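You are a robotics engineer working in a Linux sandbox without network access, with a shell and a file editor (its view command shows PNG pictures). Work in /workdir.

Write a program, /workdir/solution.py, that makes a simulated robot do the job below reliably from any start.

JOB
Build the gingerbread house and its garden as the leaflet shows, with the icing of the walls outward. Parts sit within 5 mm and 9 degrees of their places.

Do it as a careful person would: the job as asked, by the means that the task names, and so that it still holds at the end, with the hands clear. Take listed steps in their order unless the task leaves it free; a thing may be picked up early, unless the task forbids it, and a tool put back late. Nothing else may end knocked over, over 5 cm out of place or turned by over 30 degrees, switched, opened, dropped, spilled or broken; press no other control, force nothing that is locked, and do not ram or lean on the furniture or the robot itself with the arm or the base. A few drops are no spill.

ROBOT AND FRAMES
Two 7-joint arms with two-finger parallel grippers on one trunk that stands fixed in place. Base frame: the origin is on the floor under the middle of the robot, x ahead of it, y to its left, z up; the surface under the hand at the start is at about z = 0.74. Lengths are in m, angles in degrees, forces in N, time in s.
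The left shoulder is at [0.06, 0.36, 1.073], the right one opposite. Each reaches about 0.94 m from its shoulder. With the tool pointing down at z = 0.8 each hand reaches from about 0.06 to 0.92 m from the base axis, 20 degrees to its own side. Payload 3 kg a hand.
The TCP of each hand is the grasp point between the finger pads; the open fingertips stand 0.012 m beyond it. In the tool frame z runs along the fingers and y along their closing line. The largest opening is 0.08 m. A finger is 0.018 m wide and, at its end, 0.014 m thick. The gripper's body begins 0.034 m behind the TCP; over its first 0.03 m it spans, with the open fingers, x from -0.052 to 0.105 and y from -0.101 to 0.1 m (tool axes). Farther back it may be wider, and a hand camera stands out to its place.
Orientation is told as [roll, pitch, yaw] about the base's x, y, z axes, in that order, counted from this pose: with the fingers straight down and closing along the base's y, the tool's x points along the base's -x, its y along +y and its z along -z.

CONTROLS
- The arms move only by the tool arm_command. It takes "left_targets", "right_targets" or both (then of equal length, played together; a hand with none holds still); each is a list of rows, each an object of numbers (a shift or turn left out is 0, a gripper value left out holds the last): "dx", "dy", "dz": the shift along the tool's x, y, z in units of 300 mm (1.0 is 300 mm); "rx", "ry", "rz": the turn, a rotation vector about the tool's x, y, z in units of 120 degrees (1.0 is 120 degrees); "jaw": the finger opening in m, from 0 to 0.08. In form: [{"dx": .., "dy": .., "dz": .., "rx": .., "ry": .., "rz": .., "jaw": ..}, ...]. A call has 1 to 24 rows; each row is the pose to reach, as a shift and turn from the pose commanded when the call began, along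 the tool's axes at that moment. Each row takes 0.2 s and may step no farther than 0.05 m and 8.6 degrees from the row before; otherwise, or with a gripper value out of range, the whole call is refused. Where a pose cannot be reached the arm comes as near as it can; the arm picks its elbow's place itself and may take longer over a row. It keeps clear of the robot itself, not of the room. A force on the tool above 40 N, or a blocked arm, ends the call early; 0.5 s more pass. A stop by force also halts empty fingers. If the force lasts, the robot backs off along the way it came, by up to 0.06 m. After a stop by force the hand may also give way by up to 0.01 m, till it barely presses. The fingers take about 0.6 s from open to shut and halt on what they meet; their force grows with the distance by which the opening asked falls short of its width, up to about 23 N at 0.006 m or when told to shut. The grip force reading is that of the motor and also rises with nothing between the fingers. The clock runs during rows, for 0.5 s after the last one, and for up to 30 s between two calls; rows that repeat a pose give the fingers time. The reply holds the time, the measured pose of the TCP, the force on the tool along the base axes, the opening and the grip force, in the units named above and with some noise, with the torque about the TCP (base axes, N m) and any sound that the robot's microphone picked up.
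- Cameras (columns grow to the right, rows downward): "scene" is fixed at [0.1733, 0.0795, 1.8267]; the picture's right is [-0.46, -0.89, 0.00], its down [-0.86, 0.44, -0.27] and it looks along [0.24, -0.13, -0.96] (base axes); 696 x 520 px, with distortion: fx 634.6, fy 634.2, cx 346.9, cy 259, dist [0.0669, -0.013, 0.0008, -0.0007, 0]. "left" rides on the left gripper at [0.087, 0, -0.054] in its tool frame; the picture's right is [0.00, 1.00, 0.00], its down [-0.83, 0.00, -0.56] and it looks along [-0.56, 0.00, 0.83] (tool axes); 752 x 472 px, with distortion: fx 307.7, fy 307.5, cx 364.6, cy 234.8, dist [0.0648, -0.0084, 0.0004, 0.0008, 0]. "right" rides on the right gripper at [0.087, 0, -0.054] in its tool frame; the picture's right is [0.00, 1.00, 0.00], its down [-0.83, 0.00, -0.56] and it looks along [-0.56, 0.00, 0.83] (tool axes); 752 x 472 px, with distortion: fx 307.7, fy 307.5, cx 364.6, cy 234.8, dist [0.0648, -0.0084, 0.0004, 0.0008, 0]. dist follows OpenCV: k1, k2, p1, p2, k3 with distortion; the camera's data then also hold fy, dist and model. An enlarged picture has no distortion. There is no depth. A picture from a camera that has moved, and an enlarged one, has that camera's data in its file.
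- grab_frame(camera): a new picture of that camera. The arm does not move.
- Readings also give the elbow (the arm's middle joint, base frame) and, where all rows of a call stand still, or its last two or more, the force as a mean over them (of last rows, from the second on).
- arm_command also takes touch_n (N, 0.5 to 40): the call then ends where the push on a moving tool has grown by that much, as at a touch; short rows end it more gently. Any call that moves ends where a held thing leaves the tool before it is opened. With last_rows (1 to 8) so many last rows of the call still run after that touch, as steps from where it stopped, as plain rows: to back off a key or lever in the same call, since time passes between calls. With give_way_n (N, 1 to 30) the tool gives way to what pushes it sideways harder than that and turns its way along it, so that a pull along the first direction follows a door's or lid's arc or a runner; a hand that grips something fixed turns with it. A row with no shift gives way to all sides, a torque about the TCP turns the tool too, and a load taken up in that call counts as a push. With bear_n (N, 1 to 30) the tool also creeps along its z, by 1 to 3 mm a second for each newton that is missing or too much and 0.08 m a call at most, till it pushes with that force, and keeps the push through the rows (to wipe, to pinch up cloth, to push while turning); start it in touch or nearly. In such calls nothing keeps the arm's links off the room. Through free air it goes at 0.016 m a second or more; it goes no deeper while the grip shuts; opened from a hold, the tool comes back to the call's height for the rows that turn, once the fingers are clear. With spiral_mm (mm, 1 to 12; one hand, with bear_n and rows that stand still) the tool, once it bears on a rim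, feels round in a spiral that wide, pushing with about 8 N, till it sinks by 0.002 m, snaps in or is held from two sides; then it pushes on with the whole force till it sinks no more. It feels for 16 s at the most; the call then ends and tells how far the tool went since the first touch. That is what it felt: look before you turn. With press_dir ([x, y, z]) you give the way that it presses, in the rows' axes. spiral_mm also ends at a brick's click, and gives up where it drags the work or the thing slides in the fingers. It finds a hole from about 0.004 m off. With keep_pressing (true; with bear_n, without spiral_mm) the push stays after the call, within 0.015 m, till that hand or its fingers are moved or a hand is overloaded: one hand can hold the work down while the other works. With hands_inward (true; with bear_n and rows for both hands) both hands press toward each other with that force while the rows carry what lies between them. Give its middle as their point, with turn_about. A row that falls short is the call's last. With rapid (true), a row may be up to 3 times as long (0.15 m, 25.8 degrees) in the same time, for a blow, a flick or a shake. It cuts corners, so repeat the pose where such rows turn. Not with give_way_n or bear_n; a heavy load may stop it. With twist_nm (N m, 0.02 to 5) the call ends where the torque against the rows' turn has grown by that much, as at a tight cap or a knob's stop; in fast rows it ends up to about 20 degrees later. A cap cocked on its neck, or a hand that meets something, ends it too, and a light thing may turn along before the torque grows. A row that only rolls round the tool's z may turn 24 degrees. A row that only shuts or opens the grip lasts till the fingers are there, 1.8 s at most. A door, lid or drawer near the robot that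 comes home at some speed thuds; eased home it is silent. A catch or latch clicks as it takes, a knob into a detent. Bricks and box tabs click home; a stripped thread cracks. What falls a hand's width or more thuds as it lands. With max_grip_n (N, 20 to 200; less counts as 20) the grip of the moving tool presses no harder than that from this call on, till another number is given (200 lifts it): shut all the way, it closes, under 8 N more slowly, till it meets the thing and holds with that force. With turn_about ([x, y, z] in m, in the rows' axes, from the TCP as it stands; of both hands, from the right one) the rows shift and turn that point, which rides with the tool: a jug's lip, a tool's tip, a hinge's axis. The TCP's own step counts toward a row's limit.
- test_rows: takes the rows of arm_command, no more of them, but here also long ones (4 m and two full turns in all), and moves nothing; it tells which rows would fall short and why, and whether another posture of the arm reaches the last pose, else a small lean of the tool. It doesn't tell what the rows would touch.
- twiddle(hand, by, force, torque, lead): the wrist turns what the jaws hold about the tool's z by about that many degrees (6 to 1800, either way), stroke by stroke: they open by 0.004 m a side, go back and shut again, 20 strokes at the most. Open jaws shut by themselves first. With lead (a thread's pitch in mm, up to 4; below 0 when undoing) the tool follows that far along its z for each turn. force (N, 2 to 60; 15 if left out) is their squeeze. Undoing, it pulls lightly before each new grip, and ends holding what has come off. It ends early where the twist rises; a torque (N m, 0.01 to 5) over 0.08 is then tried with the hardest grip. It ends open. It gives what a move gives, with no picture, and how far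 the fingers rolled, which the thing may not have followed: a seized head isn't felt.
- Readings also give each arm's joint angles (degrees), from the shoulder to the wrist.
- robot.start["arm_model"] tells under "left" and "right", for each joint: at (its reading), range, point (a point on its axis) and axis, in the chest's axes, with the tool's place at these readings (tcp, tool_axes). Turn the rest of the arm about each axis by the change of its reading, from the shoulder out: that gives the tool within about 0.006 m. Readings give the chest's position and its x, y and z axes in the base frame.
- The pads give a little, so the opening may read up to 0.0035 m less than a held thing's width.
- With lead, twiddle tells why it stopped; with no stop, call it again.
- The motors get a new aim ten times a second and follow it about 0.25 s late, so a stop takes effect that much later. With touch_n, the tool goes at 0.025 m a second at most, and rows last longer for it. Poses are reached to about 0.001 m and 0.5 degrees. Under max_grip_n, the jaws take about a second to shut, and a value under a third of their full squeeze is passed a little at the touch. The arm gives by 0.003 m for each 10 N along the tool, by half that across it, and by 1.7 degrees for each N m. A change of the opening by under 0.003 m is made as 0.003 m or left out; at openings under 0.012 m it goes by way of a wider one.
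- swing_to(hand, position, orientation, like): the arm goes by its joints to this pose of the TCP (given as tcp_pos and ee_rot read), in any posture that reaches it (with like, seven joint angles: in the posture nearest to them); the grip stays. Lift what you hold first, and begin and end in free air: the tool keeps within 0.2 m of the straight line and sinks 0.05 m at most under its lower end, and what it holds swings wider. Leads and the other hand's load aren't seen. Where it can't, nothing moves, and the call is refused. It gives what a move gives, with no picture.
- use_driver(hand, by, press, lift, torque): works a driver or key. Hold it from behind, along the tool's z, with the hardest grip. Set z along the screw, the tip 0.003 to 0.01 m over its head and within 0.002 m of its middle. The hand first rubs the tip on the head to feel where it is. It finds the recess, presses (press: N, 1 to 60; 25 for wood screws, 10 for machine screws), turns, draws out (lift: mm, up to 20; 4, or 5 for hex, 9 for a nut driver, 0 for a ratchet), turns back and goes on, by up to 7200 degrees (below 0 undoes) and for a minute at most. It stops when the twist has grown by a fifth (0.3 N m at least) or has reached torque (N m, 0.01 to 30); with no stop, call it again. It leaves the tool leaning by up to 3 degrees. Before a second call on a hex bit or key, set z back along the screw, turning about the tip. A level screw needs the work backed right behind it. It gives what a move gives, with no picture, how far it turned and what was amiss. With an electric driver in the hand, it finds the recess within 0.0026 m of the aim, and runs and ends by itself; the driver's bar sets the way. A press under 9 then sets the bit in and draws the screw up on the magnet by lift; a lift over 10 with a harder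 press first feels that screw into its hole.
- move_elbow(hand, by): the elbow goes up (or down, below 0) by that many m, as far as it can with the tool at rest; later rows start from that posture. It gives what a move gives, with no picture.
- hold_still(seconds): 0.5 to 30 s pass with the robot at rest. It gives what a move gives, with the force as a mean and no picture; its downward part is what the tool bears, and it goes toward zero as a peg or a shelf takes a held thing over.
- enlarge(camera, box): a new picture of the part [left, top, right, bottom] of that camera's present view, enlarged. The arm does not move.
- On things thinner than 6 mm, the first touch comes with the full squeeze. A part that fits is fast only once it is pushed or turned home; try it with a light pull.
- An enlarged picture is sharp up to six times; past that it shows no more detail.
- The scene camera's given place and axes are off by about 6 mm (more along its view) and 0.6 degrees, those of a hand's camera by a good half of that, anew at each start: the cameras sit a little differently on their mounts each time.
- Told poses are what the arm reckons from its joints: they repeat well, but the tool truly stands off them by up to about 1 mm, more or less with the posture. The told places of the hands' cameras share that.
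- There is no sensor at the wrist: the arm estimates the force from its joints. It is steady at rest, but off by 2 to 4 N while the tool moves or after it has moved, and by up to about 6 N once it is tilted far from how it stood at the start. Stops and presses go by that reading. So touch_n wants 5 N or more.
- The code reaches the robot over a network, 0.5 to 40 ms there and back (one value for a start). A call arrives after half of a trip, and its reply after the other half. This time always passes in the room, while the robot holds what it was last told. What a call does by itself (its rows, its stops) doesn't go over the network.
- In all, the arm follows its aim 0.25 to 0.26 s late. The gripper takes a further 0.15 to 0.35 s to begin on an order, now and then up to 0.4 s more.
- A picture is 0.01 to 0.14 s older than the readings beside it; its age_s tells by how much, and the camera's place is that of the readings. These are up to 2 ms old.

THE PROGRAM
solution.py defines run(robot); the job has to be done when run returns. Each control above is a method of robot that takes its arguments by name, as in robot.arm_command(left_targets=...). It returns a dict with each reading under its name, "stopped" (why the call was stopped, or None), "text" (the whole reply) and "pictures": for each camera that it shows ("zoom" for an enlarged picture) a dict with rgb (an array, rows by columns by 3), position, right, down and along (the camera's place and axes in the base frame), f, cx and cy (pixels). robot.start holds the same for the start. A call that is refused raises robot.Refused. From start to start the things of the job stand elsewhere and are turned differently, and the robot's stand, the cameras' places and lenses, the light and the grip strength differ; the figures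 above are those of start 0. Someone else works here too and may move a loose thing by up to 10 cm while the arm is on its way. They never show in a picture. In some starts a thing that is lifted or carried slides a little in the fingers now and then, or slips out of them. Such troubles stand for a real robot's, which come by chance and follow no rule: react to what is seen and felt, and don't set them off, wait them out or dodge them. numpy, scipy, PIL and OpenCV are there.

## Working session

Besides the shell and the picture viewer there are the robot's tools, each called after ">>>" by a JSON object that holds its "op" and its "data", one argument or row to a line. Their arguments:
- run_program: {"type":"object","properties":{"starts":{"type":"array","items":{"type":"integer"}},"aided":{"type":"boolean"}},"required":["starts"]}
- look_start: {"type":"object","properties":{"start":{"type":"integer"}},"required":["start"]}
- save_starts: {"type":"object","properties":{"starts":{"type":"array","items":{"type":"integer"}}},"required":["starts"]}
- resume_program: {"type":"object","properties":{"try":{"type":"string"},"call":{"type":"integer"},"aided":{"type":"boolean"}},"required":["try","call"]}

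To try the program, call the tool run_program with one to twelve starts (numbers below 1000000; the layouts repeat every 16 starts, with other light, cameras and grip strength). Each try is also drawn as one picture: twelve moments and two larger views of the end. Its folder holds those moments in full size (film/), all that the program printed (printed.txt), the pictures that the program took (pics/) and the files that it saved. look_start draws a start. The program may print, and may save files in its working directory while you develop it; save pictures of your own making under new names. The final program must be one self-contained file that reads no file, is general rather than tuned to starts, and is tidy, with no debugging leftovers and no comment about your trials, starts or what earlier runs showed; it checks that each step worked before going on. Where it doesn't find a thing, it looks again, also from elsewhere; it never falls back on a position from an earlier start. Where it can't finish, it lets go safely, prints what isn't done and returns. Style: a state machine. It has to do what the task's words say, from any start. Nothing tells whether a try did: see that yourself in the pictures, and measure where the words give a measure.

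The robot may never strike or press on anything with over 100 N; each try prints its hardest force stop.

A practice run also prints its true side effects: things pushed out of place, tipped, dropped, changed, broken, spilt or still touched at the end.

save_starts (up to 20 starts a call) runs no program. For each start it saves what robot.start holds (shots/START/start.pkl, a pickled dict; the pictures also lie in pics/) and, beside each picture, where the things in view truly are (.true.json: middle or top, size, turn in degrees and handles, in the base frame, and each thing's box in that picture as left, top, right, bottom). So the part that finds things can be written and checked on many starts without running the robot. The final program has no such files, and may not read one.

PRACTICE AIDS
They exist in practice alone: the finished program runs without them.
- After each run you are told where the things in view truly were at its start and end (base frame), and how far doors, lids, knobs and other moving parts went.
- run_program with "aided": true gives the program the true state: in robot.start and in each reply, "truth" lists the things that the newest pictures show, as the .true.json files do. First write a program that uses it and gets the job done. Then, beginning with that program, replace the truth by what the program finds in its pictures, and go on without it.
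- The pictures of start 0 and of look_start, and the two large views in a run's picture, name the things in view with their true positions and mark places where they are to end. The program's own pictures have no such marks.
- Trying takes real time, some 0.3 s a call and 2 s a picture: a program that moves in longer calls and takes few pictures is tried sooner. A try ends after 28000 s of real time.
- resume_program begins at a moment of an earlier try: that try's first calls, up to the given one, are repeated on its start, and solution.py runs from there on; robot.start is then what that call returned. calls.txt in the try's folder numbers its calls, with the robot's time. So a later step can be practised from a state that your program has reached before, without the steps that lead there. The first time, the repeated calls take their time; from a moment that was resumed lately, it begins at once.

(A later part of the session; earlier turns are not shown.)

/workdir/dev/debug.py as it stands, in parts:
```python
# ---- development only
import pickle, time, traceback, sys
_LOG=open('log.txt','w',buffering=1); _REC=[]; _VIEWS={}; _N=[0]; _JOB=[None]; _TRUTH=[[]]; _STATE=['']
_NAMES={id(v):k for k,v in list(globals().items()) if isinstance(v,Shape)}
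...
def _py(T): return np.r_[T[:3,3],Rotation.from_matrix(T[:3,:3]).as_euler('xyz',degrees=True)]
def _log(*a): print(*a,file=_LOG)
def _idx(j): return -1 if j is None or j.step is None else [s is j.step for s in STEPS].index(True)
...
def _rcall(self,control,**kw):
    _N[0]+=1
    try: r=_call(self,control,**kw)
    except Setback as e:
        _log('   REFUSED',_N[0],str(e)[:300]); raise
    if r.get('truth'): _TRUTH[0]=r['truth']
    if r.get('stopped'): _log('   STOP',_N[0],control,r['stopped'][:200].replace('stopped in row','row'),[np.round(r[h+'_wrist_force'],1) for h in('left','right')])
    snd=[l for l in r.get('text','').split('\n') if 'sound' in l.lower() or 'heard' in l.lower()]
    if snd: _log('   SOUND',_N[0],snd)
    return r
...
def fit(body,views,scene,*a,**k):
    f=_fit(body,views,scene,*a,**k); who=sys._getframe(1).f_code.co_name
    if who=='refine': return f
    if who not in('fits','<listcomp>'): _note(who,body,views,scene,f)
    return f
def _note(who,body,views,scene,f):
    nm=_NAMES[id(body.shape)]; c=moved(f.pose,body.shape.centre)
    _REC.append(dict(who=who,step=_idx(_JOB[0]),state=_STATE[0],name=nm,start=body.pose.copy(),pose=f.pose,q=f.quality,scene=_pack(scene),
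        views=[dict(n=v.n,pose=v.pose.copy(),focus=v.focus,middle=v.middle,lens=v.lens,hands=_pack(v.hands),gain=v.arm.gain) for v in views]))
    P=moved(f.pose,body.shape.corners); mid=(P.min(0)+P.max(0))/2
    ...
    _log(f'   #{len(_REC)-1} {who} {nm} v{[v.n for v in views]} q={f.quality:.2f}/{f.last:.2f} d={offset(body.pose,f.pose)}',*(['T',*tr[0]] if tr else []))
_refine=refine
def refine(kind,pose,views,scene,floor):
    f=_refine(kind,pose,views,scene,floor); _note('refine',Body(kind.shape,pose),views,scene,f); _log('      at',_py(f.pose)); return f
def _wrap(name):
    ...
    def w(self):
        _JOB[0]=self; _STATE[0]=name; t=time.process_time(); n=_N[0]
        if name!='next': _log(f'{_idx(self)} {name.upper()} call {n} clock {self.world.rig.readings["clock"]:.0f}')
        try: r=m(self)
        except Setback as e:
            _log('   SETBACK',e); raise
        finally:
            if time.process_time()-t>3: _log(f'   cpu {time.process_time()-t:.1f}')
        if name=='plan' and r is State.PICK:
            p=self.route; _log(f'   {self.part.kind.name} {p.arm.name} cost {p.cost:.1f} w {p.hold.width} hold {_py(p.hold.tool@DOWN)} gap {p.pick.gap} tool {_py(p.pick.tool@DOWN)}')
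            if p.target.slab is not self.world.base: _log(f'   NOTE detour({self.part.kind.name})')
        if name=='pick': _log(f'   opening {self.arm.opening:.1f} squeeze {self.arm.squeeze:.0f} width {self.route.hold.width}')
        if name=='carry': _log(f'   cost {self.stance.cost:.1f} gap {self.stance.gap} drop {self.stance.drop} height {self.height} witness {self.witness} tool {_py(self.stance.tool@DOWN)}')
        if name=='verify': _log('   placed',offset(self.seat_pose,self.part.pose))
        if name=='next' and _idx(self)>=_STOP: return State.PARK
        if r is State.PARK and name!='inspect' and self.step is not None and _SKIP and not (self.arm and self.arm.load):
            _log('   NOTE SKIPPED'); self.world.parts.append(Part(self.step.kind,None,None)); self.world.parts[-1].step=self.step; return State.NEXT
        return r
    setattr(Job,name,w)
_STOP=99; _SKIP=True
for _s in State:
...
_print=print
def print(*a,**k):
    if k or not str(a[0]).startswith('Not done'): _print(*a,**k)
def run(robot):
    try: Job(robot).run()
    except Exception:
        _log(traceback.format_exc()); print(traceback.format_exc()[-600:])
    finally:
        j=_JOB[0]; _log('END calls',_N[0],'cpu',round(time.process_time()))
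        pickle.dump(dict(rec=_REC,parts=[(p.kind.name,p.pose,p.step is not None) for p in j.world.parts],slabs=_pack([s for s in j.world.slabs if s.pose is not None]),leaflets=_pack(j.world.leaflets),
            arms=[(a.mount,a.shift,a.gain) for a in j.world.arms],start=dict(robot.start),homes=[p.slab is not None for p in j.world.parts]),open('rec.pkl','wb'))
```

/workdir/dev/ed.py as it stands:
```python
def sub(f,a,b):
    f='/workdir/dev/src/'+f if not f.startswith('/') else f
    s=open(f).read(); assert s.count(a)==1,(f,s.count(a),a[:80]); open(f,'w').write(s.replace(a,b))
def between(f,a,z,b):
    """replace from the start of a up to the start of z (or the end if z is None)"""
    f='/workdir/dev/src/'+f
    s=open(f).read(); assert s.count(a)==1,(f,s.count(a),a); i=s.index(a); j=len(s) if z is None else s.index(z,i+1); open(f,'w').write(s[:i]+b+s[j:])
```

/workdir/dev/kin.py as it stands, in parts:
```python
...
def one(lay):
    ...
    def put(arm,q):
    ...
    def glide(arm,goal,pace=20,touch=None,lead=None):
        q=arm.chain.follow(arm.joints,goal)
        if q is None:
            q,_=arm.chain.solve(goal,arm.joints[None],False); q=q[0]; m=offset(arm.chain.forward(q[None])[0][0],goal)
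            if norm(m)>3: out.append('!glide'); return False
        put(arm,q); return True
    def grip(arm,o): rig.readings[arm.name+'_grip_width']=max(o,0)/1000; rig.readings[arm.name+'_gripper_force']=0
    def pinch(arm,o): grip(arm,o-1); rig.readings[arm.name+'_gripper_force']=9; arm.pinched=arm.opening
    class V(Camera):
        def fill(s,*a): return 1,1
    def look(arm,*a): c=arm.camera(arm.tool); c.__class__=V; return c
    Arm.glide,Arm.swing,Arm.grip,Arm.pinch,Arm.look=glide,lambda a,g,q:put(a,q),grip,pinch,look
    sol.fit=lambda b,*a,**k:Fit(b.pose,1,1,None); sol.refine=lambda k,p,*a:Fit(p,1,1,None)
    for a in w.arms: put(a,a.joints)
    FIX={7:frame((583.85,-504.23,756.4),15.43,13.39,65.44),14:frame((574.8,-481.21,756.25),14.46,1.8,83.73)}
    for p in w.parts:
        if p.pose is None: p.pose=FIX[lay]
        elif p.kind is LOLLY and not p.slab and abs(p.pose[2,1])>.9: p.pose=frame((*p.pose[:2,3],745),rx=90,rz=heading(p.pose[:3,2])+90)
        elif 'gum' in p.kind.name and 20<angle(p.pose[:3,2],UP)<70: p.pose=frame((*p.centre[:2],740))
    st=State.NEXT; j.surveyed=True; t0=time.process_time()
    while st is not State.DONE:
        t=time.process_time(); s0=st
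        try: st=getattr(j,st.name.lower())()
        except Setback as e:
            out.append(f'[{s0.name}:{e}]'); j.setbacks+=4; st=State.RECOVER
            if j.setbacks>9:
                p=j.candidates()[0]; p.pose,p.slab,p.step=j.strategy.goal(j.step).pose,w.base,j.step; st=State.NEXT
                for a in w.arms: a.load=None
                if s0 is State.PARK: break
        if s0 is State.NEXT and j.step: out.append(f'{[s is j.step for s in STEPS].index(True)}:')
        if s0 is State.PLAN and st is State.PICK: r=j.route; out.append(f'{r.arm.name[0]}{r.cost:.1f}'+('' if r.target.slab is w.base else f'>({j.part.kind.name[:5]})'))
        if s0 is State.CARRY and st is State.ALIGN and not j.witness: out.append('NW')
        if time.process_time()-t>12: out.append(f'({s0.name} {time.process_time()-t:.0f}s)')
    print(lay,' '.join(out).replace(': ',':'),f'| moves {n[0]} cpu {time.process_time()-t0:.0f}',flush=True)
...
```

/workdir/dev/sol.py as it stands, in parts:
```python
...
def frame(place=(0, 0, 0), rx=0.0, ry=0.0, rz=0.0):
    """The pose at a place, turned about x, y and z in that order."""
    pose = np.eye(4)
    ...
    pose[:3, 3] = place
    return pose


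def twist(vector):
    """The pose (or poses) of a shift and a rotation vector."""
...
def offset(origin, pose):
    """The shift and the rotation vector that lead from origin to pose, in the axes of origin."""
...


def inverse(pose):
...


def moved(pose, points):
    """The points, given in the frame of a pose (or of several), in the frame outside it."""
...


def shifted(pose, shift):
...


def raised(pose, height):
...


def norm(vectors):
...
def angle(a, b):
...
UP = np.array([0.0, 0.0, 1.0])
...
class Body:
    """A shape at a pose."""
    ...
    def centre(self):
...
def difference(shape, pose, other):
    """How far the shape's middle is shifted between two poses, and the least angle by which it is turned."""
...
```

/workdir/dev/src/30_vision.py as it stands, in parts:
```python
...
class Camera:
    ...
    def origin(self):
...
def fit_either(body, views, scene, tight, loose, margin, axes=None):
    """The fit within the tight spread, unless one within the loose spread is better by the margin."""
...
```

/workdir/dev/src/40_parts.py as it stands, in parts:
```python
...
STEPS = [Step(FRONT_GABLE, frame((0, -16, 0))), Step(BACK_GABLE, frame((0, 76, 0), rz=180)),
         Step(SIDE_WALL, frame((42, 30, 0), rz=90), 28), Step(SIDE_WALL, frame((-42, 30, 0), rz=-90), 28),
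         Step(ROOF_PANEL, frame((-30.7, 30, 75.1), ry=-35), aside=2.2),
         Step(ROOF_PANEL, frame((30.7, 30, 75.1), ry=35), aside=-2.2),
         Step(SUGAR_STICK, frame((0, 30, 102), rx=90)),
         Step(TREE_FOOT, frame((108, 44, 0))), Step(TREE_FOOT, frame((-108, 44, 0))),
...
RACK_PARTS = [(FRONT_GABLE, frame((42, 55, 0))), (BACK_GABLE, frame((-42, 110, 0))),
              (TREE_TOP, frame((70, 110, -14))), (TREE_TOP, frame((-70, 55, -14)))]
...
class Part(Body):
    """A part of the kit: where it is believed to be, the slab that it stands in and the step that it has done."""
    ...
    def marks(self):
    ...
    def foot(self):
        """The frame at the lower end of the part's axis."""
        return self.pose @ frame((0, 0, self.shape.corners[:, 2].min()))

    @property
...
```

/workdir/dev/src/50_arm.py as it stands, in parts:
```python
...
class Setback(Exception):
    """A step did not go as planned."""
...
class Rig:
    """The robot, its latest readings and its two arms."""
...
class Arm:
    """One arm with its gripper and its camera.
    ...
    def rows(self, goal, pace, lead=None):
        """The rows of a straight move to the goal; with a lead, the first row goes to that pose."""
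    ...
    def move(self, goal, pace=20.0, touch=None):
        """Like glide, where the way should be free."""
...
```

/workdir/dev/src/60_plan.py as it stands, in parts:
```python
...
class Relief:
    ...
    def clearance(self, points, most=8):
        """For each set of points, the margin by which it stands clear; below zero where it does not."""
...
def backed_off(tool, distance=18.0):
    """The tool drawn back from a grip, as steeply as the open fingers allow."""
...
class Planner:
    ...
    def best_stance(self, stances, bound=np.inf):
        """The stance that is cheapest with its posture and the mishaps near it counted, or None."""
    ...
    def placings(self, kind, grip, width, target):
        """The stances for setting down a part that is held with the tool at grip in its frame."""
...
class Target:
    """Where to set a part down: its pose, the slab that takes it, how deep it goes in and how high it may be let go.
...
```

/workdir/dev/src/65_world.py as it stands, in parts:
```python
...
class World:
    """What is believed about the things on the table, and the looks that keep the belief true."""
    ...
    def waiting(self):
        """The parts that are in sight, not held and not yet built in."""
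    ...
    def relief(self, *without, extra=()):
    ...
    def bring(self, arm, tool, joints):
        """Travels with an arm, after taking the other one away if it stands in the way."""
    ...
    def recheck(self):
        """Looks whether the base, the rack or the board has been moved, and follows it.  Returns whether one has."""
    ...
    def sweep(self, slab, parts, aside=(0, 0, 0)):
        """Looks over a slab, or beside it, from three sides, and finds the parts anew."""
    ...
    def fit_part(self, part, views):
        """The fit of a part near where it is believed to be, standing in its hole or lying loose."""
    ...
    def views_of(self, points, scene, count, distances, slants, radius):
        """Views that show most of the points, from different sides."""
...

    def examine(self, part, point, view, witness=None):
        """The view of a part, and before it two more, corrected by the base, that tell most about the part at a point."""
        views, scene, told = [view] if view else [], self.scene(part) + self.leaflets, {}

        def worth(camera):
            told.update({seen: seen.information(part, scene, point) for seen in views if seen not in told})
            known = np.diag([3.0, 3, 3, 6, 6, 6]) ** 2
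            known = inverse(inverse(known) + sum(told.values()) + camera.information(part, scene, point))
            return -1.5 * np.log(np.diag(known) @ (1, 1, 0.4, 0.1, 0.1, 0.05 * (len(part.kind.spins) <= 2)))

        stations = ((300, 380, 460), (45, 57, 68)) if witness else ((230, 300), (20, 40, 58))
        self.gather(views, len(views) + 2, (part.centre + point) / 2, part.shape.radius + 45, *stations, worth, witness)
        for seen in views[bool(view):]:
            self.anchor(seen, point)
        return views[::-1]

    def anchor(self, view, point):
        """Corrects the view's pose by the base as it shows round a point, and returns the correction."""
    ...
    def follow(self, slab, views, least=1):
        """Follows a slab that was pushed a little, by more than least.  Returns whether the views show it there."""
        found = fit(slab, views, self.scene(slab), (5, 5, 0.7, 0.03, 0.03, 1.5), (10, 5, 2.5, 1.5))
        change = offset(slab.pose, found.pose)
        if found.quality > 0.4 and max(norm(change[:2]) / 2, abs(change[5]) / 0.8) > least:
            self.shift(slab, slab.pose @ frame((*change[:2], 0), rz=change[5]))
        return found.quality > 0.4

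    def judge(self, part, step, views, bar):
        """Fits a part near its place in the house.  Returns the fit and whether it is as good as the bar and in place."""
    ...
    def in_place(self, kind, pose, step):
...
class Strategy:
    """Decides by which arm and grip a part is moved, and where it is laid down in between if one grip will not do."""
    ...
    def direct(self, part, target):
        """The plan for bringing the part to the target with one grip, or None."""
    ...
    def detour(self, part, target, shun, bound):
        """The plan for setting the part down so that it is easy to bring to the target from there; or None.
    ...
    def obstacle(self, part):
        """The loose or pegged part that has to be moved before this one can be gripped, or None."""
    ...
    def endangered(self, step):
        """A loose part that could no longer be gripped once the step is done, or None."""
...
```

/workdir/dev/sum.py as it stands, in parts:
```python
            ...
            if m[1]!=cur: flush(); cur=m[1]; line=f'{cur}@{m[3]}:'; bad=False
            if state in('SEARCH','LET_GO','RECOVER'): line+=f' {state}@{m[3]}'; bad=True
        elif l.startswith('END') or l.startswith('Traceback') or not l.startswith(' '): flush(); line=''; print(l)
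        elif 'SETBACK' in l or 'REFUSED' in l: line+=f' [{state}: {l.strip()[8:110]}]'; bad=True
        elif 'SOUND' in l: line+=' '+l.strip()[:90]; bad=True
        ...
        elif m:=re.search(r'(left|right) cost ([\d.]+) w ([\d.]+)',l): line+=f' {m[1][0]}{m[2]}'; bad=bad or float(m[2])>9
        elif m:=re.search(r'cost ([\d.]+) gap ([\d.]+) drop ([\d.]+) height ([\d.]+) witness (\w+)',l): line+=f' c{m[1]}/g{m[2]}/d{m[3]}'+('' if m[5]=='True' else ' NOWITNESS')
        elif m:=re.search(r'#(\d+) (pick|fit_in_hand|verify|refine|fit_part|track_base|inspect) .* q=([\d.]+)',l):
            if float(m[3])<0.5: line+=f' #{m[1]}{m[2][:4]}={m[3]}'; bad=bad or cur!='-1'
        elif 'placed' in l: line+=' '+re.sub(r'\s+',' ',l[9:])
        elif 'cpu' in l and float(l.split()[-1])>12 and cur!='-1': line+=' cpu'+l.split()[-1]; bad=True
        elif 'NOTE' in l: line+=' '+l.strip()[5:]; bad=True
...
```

```bash
cd /workdir/dev; cat > src/70_job.py <<'E'


# ------------------------------------------------------------------------------------------ job

State = Enum("State", "SURVEY NEXT CHOOSE SEARCH STUDY PLAN DRAG PICK CARRY ALIGN MEASURE SEAT RELEASE VERIFY "
                      "INSPECT RECOVER LET_GO PARK DONE")


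class Job:
    """The state machine.  Each state is a method that returns the next state or raises a Setback."""

    PATIENCE = 12

    def __init__(self, robot):
        self.world = World(Rig(robot))
        self.strategy = Strategy(self.world)
        self.surveyed, self.inspections = False, 0
        # The present step: the part that it needs, and the part that is being moved for it.
        self.step, self.setbacks, self.searches = None, 0, 0
        self.needed = self.part = self.last_seen = None
        # The present move: its plan, where the part came from, and how it is being set down.
        self.route = self.origin = self.arm = self.wide = None
        self.stance = self.seat_pose = self.height = None
        self.drift, self.seatings, self.short = np.eye(4), 0, 0.0
        self.hold_doubted = self.hold_measured = self.base_checked = False

    def run(self):
        state = State.SURVEY
        while state is not State.DONE:
            try:
                state = getattr(self, state.name.lower())()
            except Setback as setback:
                print(f"{self.step.kind.name if self.step else 'table'}, {state.name.lower()}: {setback}")
                self.setbacks += 1
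                following = State.RECOVER if self.setbacks < self.PATIENCE + 3 else State.LET_GO
                state = {State.LET_GO: State.PARK, State.PARK: State.DONE}.get(state, following)
        for step in self.steps_left():
            print(f"Not done: {step.kind.name}")

    def steps_left(self):
        return [step for step in STEPS if not any(part.step is step for part in self.world.parts)]

    def candidates(self):
        return [part for part in self.world.parts if part.kind is self.step.kind and part.step is None]

    # Finding out what to do.

    def survey(self):
        self.world.survey()
        self.surveyed = True
        return State.NEXT

    def next(self):
        left = self.steps_left()
        self.step, self.setbacks, self.searches, self.last_seen = left[0] if left else None, 0, 0, None
        for arm in self.world.arms:
            arm.mishaps = []
        return State.CHOOSE if left else State.INSPECT

    def choose(self):
        """Of the parts that would do for the step, takes the easiest; but first one that the step would wall in."""
        parts = [part for part in self.candidates() if part.pose is not None]
        if self.setbacks >= self.PATIENCE:
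            return State.PARK
        if len(parts) < sum(step.kind is self.step.kind for step in self.steps_left()) and not (parts and self.searches):
            return State.SEARCH
        goal = self.strategy.goal(self.step)

        def effort(part):
            if norm(part.pose[:3, 3] - goal.pose[:3, 3]) < 45:
                return 0
            plan = self.strategy.direct(part, goal)
            return plan.cost if plan else 99 - part.centre[2] / 100

        self.needed = min(parts, key=effort) if len(parts) > 1 else parts[0]
        self.part = self.strategy.endangered(self.step) or self.needed
        return State.PLAN if self.part.slab is self.world.rack else State.STUDY

    def search(self):
        """Looks for the step's parts, first where one was last seen and then farther and farther from there."""
        world, from_rack = self.world, any(self.step.kind is kind for kind, _ in RACK_PARTS)
        near = self.last_seen if self.last_seen is not None else (world.rack if from_rack else world.board).centre
        places = [(slab, np.array((x, 0, 0))) for slab in world.slabs for x in (0, 150, -150)]
        places += [(world.board, np.array((0, -170, 0))), (world.rack, np.array((0, 170, 0)))]
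        places.sort(key=lambda place: norm(place[0].centre + place[1] - near) + norm(place[1]))
        slab, aside = places[self.searches % len(places)]
        self.searches += 1
        if self.searches == 2:
            world.recheck()
        world.sweep(slab, [part for part in world.parts if part in world.waiting() or part in self.candidates()], aside)
        if all(part.pose is None for part in self.candidates()):
            raise Setback("not found")
        return State.CHOOSE

    def study(self):
        """Looks closely at the chosen part, to know just how it lies."""
        part = self.part
        self.last_seen = part.centre
        found = self.world.fit_part(part, self.world.study(part))
        if found.quality > (0.35 if part.slab else 0.55):
            part.pose = found.pose
            return State.PLAN
        self.setbacks += 0.5
        if self.world.recheck():
            return State.CHOOSE
        part.pose = part.slab = None
        return State.SEARCH

    def plan(self):
        """Plans to bring the part to its place, to set it down in a better way first or to clear what hinders it."""
        part, strategy, due = self.part, self.strategy, self.part is self.needed
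        if due and self.world.in_place(part.kind, part.pose, self.step):
            part.slab, part.step = self.world.base, self.step
            return State.NEXT
        goal = strategy.goal(next(step for step in self.steps_left() if step.kind is part.kind))
        self.route = strategy.direct(part, goal) if due else None
        if part.detours < 5 and (not self.route or self.route.cost > 9):
            bound = self.route.cost + 1 if self.route else np.inf
            self.route = strategy.detour(part, goal, None if due else self.needed, bound) or self.route
        if self.route:
            return State.PICK
        if not due:
            part.detours += 1
            return State.CHOOSE
        self.part = strategy.obstacle(part) or part
        return State.DRAG if self.part is part else State.STUDY

    # Moving a part.

    def approach(self, arm, stance, opening):
        """Brings the hand over the part and looks at it once more.  Returns the tool's pose for it, None if it is gone."""
        world, part = self.world, self.part
        self.arm, self.wide, self.height, self.last_seen = arm, opening, None, part.centre
        arm.mishaps.append(stance.tool)
        arm.grip(opening)
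        above = raised(backed_off(stance.tool), 35)
        joints = arm.chain.follow(stance.joints, above)
        world.bring(arm, above, stance.joints if joints is None else joints)
        view = arm.look(part.centre, part.shape.radius + 15)
        found = fit(part, [view], world.scene(part), (1, 1, 0.3, 0.3, 0.3, 1), (4, 2.5, 1.5), frame(part.centre))
        if found.quality < 0.4 and view.fill(part, world.scene(part))[1] > 0.25:
            self.setbacks += 1
            return None
        return shifted(stance.tool, (found.quality > 0.4) * (moved(found.pose, part.shape.centre) - part.centre))

    def drag(self):
        """Draws a part that lies too tight for the fingers to where there is room, with their tips on top of it."""
        part = self.part
        way = None if part.slab else self.strategy.drag(part)
        if not way:
            raise Setback("no grip would do")
        arm, stance, shift = way
        tool = self.approach(arm, stance, 0)
        if tool is not None:
            arm.move(raised(tool, 8), 5, touch=10)
            arm.glide(tool, 1.5, touch=6)
            arm.command(arm.rows(arm.tool, 1) * 3 + arm.rows(shifted(arm.tool, shift), 7)[:21], bear_n=5)
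            arm.move(raised(arm.tool, 45), 5)
            part.pose = shifted(part.pose, (arm.tool - tool)[:3, 3] * (1, 1, 0))
            self.setbacks += 1
        return State.STUDY if self.setbacks < self.PATIENCE else State.PARK

    def pick(self):
        """Grips the part and lifts it."""
        part, (_, arm, hold, stance, target) = self.part, self.route
        tool = self.approach(arm, stance, hold.width + 2 * stance.gap)
        if tool is None:
            return State.STUDY if self.setbacks < self.PATIENCE else State.PARK
        arm.move(backed_off(tool), 5, touch=10)
        arm.move(tool, 2.5, touch=8)
        arm.pinch(hold.width)
        if not (arm.gripping and -5.5 < arm.opening - hold.width < 2.5 and arm.opening > 2):
            raise Setback(f"the fingers closed to {arm.opening:.0f} mm")
        arm.mishaps.pop()
        arm.load, arm.held, self.seatings = part, inverse(hold.tool), 0
        self.hold_doubted, self.base_checked = part.pegged and target.depth > 0, False
        self.origin = Target(part.pose, part.slab, part.kind.depth * bool(part.slab), ((0.8, 0), (4, 1), (8, 2)))
        way, part.slab = part.pose[:3, 2] if self.origin.depth else UP, None
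        arm.move(shifted(arm.tool, way * 25), 4)
        return State.CARRY

    def check_hold(self):
        if not self.arm.gripping:
            raise Setback("the part slipped out of the fingers")
        self.part.pose = self.drift @ self.arm.tool @ self.arm.held
        self.last_seen = self.part.centre

    def tool_at(self, height, askew=False):
        """Where the tool has to be told to go for the held part to stand at a height over its place."""
        middle = frame(self.seat_pose[:3, 3])
        pose = raised(middle @ frame(rz=askew * self.route.target.turn) @ inverse(middle) @ self.seat_pose, height)
        return inverse(self.drift) @ pose @ inverse(self.arm.held)

    def carry(self):
        """Brings the part over its place, to where it hangs clear of all round it."""
        world, arm, part, target = self.world, self.arm, self.part, self.route.target
        self.drift, self.hold_measured = np.eye(4), False
        self.check_hold()
        planner = world.planner(arm)
        self.stance = planner.best_stance(planner.placings(part.kind, inverse(arm.held), self.route.hold.width, target))
        if not self.stance:
            self.seatings += 5
            raise Setback("the part cannot be set down with this grip")
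        self.seat_pose, self.wide = self.stance.tool @ arm.held, self.route.hold.width + 2 * self.stance.gap
        heights = np.arange(target.depth + 12, 150, 4)
        poses = np.array([self.tool_at(height, True) @ arm.held for height in heights])
        self.height = heights[np.argmax(planner.relief.clearance(moved(poses, part.shape.skin)) >= 7)]
        above = self.tool_at(self.height, True)
        self.seatings += 2
        arm.mishaps.append(self.stance.tool)
        if norm(offset(arm.tool, above)) < 25:
            arm.move(above, 4, touch=10)
        else:
            joints = arm.chain.follow(self.stance.joints, above)
            world.bring(arm, above, self.stance.joints if joints is None else joints)
        arm.mishaps.pop()
        self.seatings -= 2
        return State.ALIGN

    # Setting a part down.

    def look_at_place(self):
        """The view from the hand.  On the base, it tells how far the hand truly stands off its told pose."""
        world, view, before = self.world, self.arm.look(), self.world.base.pose
        if self.route.target.slab is world.base:
            if world.follow(world.base, [view]):
                self.seat_pose = world.base.pose @ inverse(before) @ self.seat_pose
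                self.drift = world.anchor(view, self.seat_pose[:3, 3])
            elif not self.base_checked:
                self.base_checked = not world.recheck()
                raise Setback("the base was not seen in its place")
        return view

    def has_slipped(self):
        """Whether the hand's camera shows the part to sit otherwise in the fingers than is believed."""
        view, part = self.look_at_place(), self.part
        self.check_hold()
        found = fit_either(part, [view], self.world.scene(part), (0.5, 0.4, 0.5, 0.4, 0.6, 0.4), (4, 0.6, 4, 1, 10, 1),
                           0.15, self.drift @ self.arm.tool)
        shift, turn = difference(part.shape, found.pose, part.pose)
        return shift > 2.5 or turn > 5

    def align(self):
        """Checks the part against its place, and lowers it to just over the mouth."""
        depth = self.route.target.depth
        self.check_hold()
        if (self.has_slipped() or self.hold_doubted) and not self.hold_measured:
            return State.MEASURE
        if self.height < depth + 25:
            return State.SEAT
        self.arm.move(self.tool_at(self.height - 4, True), 3, touch=8)
        self.height = depth + 12
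        self.arm.move(self.tool_at(self.height, True), 2.5, touch=7)
        return State.ALIGN

    def measure(self):
        """Finds how the part sits in the fingers, with the other hand's camera looking at it from the side."""
        world, arm, part = self.world, self.arm, self.part
        self.height = max(self.height, self.route.target.depth + 32)
        arm.move(self.tool_at(self.height, True), 5, touch=10)
        view = self.look_at_place()
        self.check_hold()
        witness, tool = world.planner(arm.other), self.drift @ arm.tool
        witness.others = np.array([arm.joints, self.stance.joints])
        views = world.examine(part, view, witness)
        guesses = [(0, part.pose), (0.06, raised(part.pose, -7))]
        guesses += [(0.08, tool @ frame(ry=turn) @ arm.held) for turn in (-18, 18)]
        spread = np.array([2, 0.6, 2, 2.5, 5, 2.5]) * (1 if len(views) > 1 else 0.3)
        fits = [(fit(Body(part.shape, pose), views, world.scene(part), spread, (6, 4, 2.5, 1.5), tool), doubt)
                for doubt, pose in guesses]
        found = max(fits, key=lambda pair: pair[0].quality - pair[1])[0]
        if found.quality > 0.35:
            arm.held = inverse(tool) @ found.pose
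        self.hold_doubted, self.hold_measured = False, True
        return State.ALIGN

    def seat(self):
        """Lowers the part gently into its place; after two misses, each time a little to another side."""
        arm, target, drop = self.arm, self.route.target, self.stance.drop
        self.seatings += 1
        if self.seatings > 2:
            self.drift = shifted(self.drift, 1.4 * frame(rz=120 * self.seatings)[:3, 0])
        self.hold_doubted = True
        if target.turn:
            arm.move(self.tool_at(self.height - 2), 2, touch=10)
        arm.move(self.tool_at(max(target.depth, drop) + 5), 2, touch=7)
        goal = self.tool_at(drop)
        if not arm.glide(goal, 1.5, 7, self.tool_at(max(target.depth, drop) + 3)) and arm.tool[2, 3] > goal[2, 3] + 2:
            arm.glide(goal, 1.0, 9)
        self.check_hold()
        self.short = arm.tool[2, 3] - goal[2, 3]
        if self.short > np.clip(target.depth - 5.5 - drop, 2.5 if target.slab else 7, 8):
            raise Setback(f"the part was held up {self.short:.0f} mm over its place")
        if target.depth and self.seatings < 3 and self.has_slipped():
            raise Setback("the part has turned in the fingers")
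        return State.RELEASE

    def open_and_rise(self):
        arm, arm.load = self.arm, None
        arm.grip(self.wide)
        arm.move(backed_off(arm.tool), 5)
        arm.move(raised(arm.tool, 35), 10)

    def release(self):
        part, target = self.part, self.route.target
        part.pose, part.slab, part.detours = self.seat_pose, target.slab, part.detours + (not target.step)
        self.open_and_rise()
        return State.VERIFY if target.step else State.CHOOSE

    def verify(self):
        """Checks that the part sits in its place: from the hand as it stands and, in any doubt, also from the side."""
        world, part = self.world, self.part
        view = self.look_at_place()
        part.pose = shifted(self.seat_pose, -self.step.aside * world.base.pose[:3, 0])
        found, placed = world.judge(part, self.step, [view], 0.6)
        if not placed or self.short > 2:
            bar = 0.2 if part.kind.depth > 10 and self.short <= 2 else 0.45
            found, placed = world.judge(part, self.step, world.examine(part, view), bar)
        if not placed:
            self.condemn(part, found)
            raise Setback("the part does not sit in its place")
        part.pose, part.step = found.pose, self.step
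        return State.NEXT

    def condemn(self, part, found):
        """Takes back the belief that the part is built in."""
        near = norm(found.pose[:3, 3] - part.pose[:3, 3]) < 12 and part.kind.depth > 10
        part.pose, part.slab, part.step = found.pose if found.quality > 0.4 else None, part.slab if near else None, None

    def inspect(self):
        """Looks over the whole house, and does again what is no longer in its place."""
        world = self.world
        self.inspections += 1
        if self.inspections > 3:
            return State.PARK
        points = np.vstack([part.marks[::8] for part in world.parts])
        views = world.views_of(points, world.scene(), 4, (300,), (30, 50), None)
        if not world.follow(world.base, views) and world.recheck():
            return State.INSPECT
        for view in views:
            world.anchor(view, world.base.centre)
        for part in world.parts:
            if not world.judge(part, part.step, views, 0.45)[1]:
                closer = world.examine(part, None)
                found, placed = world.judge(part, part.step, closer, 0)
                missing = any(fill < 0.4 and shown > 0.3 for fill, shown in (view.fill(part, world.scene(part))
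                                                                             for view in closer))
                if missing or (found.quality > 0.5 and not placed):
                    print(f"{part.kind.name}: no longer in its place")
                    self.condemn(part, found)
        return State.NEXT if self.steps_left() else State.PARK

    # When things go wrong, and at the end.

    def recover(self):
        """After a setback: tries again with the part if it is still held, or puts it back; else begins the step anew."""
        arm = self.arm
        if not self.surveyed:
            return State.SURVEY if self.setbacks < 3 else State.PARK
        if arm and arm.load and arm.gripping:
            if self.height and norm((arm.tool @ arm.held - self.seat_pose)[:2, 3]) < 15:
                arm.move(raised(arm.tool, max(self.tool_at(self.height)[2, 3] - arm.tool[2, 3], 0)), 3)
            if self.route.target is not self.origin and (self.seatings >= 5 or self.setbacks >= self.PATIENCE):
                arm.mishaps.append(self.route.pick.tool)
                self.route, self.seatings = self.route._replace(target=self.origin), 0
            return State.CARRY
        if arm and arm.load:
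            self.part.pose = None
        if arm and (arm.load or arm.tool[2, 3] < self.world.table + 160):
            self.open_and_rise()
        return State.CHOOSE if self.step else State.INSPECT

    def let_go(self):
        """Lowers what is still held until it touches something, and leaves it there."""
        if self.arm and self.arm.load:
            self.arm.glide(raised(self.arm.tool, self.world.table + 15 - self.arm.tool[2, 3]), 3, touch=6)
            self.open_and_rise()
        return State.PARK

    def park(self):
        for arm in self.world.arms:
            self.world.park(arm)
        return State.DONE


def run(robot):
    Job(robot).run()
E
python - <<'E'
from ed import *
f='65_world.py'
sub(f,'''    def examine(self, part, point, view, witness=None):
        """The view of a part, and before it two more, corrected by the base, that tell most about the part at a point."""
        views, scene, told = [view] if view else [], self.scene(part) + self.leaflets, {}
''','''    def examine(self, part, view, witness=None):
        """Two views, corrected by the base, that add most to what a given view tells about a part; and that view."""
        views, scene, point, told = [view] if view else [], self.scene(part) + self.leaflets, part.foot, {}
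''')
sub(f,'''        return found.quality > 0.4

''','''        return quality > 0.4

''')
sub(f,'''        change = offset(slab.pose, found.pose)
        if found.quality > 0.4 and''','''        change, quality = offset(slab.pose, found.pose), found.quality if len(views) > 1 else found.last
        if quality > 0.4 and''')
sub('40_parts.py','''        """The frame at the lower end of the part's axis."""
        return self.pose @ frame((0, 0, self.shape.corners[:, 2].min()))
''','''        """The end of the part that goes into a hole; else its middle."""
        return moved(self.pose, (0, 0, self.shape.corners[:, 2].min())) if self.kind.depth else self.centre
''')
f='/workdir/dev/debug.py'
sub(f,"import pickle, time, traceback, sys\n","import pickle, time, traceback, sys, warnings\nwarnings.filterwarnings('ignore',message='Gimbal')\n")
sub(f,"""        _log('   REFUSED',_N[0],str(e)[:300]); raise""","""        _log('   REFUSED',_N[0],str(e)[:100],{k:np.round(v,3).tolist() if k!='hand' else v for k,v in kw.items() if 'targets' not in k},[a.joints.tolist() for a in self.arms]); raise""")
sub(f,"""    if who=='refine': return f
    if who not in('fits','<listcomp>'): _note(who,body,views,scene,f)
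""","""    if who=='refine': _RF.append(f); return f
    if who=='fit_either': who=sys._getframe(2).f_code.co_name
    if who!='fits': _note(who,body,views,scene,f)
""")
sub(f,"""    f=_refine(kind,pose,views,scene,floor); _note('refine',Body(kind.shape,pose),views,scene,f); _log('      at',_py(f.pose)); return f""",
"""    _RF.clear(); f=_refine(kind,pose,views,scene,floor); _note('refine',Body(kind.shape,pose),views,scene,f)
    _log('      at',_py(f.pose),'rivals',[(round(float(g.quality),2),round(float(angle(g.pose[:3,2],f.pose[:3,2])))) for g in sorted(_RF,key=lambda g:-g.quality) if angle(g.pose[:3,2],f.pose[:3,2])>30][:2]); return f""")
sub(f,"_refine=refine\n","_refine=refine; _RF=[]\n")
sub(f,"if p.target.slab is not self.world.base: _log(f'   NOTE detour({self.part.kind.name})')","if not p.target.step: _log(f'   NOTE detour({self.part.kind.name}{\" in hole\" if p.target.slab else \"\"})')")
sub(f,"        if name=='pick': _log(","        if name=='pick' and r is State.CARRY: _log(")
sub(f," witness {self.witness}","")
sub(f,"        if name=='verify': _log('   placed',offset(self.seat_pose,self.part.pose))\n","""        if name=='verify': _log('   placed',np.round(difference(self.part.shape,self.part.pose,self.world.base.pose@self.step.goal),1),'short',round(self.short,1))
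        if name=='measure': _log('   held',offset(inverse(self.route.hold.tool),self.arm.held))
""")
sub(f,"""            _log('   NOTE SKIPPED'); self.world.parts.append(Part(self.step.kind,None,None)); self.world.parts[-1].step=self.step; return State.NEXT""",
"""            _log('   NOTE SKIPPED'); _SKIPS.append(1); self.candidates()[0].step=self.step; self.inspections=9
            if len(_SKIPS)<3 and _idx(self)>5: return State.NEXT""")
sub(f,"_STOP=99; _SKIP=True","_STOP=99; _SKIP=True; _SKIPS=[]; Job.PATIENCE=7")
sub(f,"""    if k or not str(a[0]).startswith('Not done'): _print(*a,**k)""","""    if k: _print(*a,**k)
    elif 'longer' in str(a[0]): _log('   NOTE',*a)""")
sub(f,"print(traceback.format_exc()[-600:])","_print(traceback.format_exc()[-600:])")
f='/workdir/dev/sum.py'
sub(f,"('SEARCH','LET_GO','RECOVER')","('SEARCH','LET_GO','DRAG','MEASURE')")
sub(f,"line+=f' {state}@{m[3]}'; bad=True","line+=f' {state}@{m[3]}'; bad=bad or state!='MEASURE' or cur not in('11','12','13')")
sub(f,r""" height ([\d.]+) witness (\w+)',l): line+=f' c{m[1]}/g{m[2]}/d{m[3]}'+('' if m[5]=='True' else ' NOWITNESS')""",r""" height ([\d.]+)',l): line+=f' c{m[1]}/g{m[2]}/d{m[3]}'*verbose""")
sub(f,"(pick|fit_in_hand|verify|refine|fit_part|track_base|inspect)","(approach|refine|fit_part)")
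sub(f,"        elif 'placed' in l: line+=' '+re.sub(r'\\s+',' ',l[9:])\n","        elif 'placed' in l: line+=' '+re.sub(r'\\s+',' ',l[9:]).replace(' short ','s')\n        elif l.startswith('   held'): line+=re.sub(r'\\s+',' ',l[8:])\n")
sub(f,"elif 'SETBACK' in l or 'REFUSED' in l: line+=f' [{state}: {l.strip()[8:110]}]'; bad=True","elif 'SETBACK' in l: line+=f' [{state[:4]}: {l.strip()[8:110].replace(\"the part \",\"\")}]'; bad=True\n        elif 'REFUSED' in l: line+=f' REF{l.split()[1]}'; bad=True")
sub(f,"float(l.split()[-1])>12","float(l.split()[-1])>25")
f='/workdir/dev/kin.py'
sub(f,"lambda a,g,q:put(a,q),grip","lambda a,q:put(a,q) or True,grip")
sub(f,"    for a in w.arms: put(a,a.joints)\n","""    for a in w.arms: put(a,a.joints)
    def command(arm,rows,**k):
        r=rows[-1]; glide(arm,arm.tool@twist(np.array([r[x] for x in('dx','dy','dz','rx','ry','rz')])*(300,300,300,120,120,120)))
    Arm.command=command
""")
sub(f,"''if r" if False else "('' if r.target.slab is w.base else f'>({j.part.kind.name[:5]})')","('' if r.target.step else f'>({j.part.kind.name[:5]}{\"H\"*bool(r.target.slab)})')")
sub(f,"        if s0 is State.CARRY and st is State.ALIGN and not j.witness: out.append('NW')\n","        if s0 is State.DRAG: out.append('DRAG')\n        if st is State.INSPECT: st=State.PARK\n")
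sub(f,"    st=State.NEXT; j.surveyed=True","""    ex=World.examine
    def examine(*a):
        v=ex(*a)
        if len(v)<3: out.append(f'W{len(v)-1}')
        return v
    World.examine=examine
    st=State.NEXT; j.surveyed=True""")
sub(f,"        elif 'gum' in p.kind.name and 20<angle(p.pose[:3,2],UP)<70: p.pose=frame((*p.centre[:2],740))\n","        elif 'gum' in p.kind.name and angle(p.pose[:3,2],UP)>120: p.pose=frame((*p.centre[:2],749),ry=91.8)\n")
E
python build.py; OMP_NUM_THREADS=1 timeout 550 python kin.py 0 5 11 7
```

```text
0 0:l0.6 1:l0.9 2:l0.8 3:l1.1 4:r1.3 5:r1.4 6:DRAG r6.0 7:l1.0 8:l1.7 9:l2.3 10:l2.2 11:r1.4 12:r6.2 13:r3.7 14:r6.5 15:r6.7 16:l3.4 17:r5.0 18:l2.7 19:r4.7 | moves 340 cpu 108
11 0:l1.1 1:l0.4 2:l0.6 3:l0.9 4:r1.3 5:r1.2 6:r4.6 7:l1.3 8:l0.9 9:l2.0 10:l2.1 11:r4.3>(lolli) r6.1 12:r7.3>(candy) r7.3>(candy) r1.6>(red g) r1.8>(red g) r1.9>(red g) r2.3>(red g) r1.7>(green) r1.6>(green) r5.0>(candy) DRAG DRAG DRAG DRAG DRAG DRAG DRAG DRAG DRAG DRAG DRAG DRAG | moves 456 cpu 294
5 0:l1.0 1:r7.6>(lolli) l0.9 2:l1.2 3:l1.4 4:r1.2 5:r1.5 6:DRAG r7.2 [CARRY:no free way for the right arm] [CARRY:no free way for the right arm] [CARRY:no free way for the right arm] 7:l2.2 [CARRY:no free way for the right arm] [CARRY:no free way for the right arm] [CARRY:no free way for the right arm] 8:l2.1 9:l2.2 [CARRY:no free way for the right arm] [CARRY:no free way for the right arm] [CARRY:no free way for the right arm] 10:l2.2 11:[STUDY:no free way for the right arm] (STUDY 16s) [STUDY:no free way for the right arm] (STUDY 16s) [STUDY:no free way for the right arm] (STUDY 16s) 12:[STUDY:no free way for the right arm] (STUDY 17s) [STUDY:no free way for the right arm] (STUDY 16s) [STUDY:no free way for the right arm] (STUDY 16s) 13:[STUDY:no free way for the right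 arm] (STUDY 15s) [STUDY:no free way for the right arm] (STUDY 13s) [STUDY:no free way for the right arm] (STUDY 12s) 14:[STUDY:no free way for the right arm] (STUDY 13s) [STUDY:no free way for the right arm] (STUDY 13s) [STUDY:no free way for the right arm] (STUDY 13s) 15:[STUDY:no free way for the right arm] (STUDY 13s) [STUDY:no free way for the right arm] (STUDY 13s) [STUDY:no free way for the right arm] (STUDY 12s) 16:[STUDY:no free way for the right arm] [STUDY:no free way for the right arm] (STUDY 13s) [STUDY:no free way for the right arm] (STUDY 13s) 17:[STUDY:no free way for the right arm] [STUDY:no free way for the right arm] (STUDY 13s) [STUDY:no free way for the right arm] (STUDY 13s) 18:r3.3 [PICK:no free way for the right arm] r3.7 19:r4.4 | moves 199 cpu 439
```

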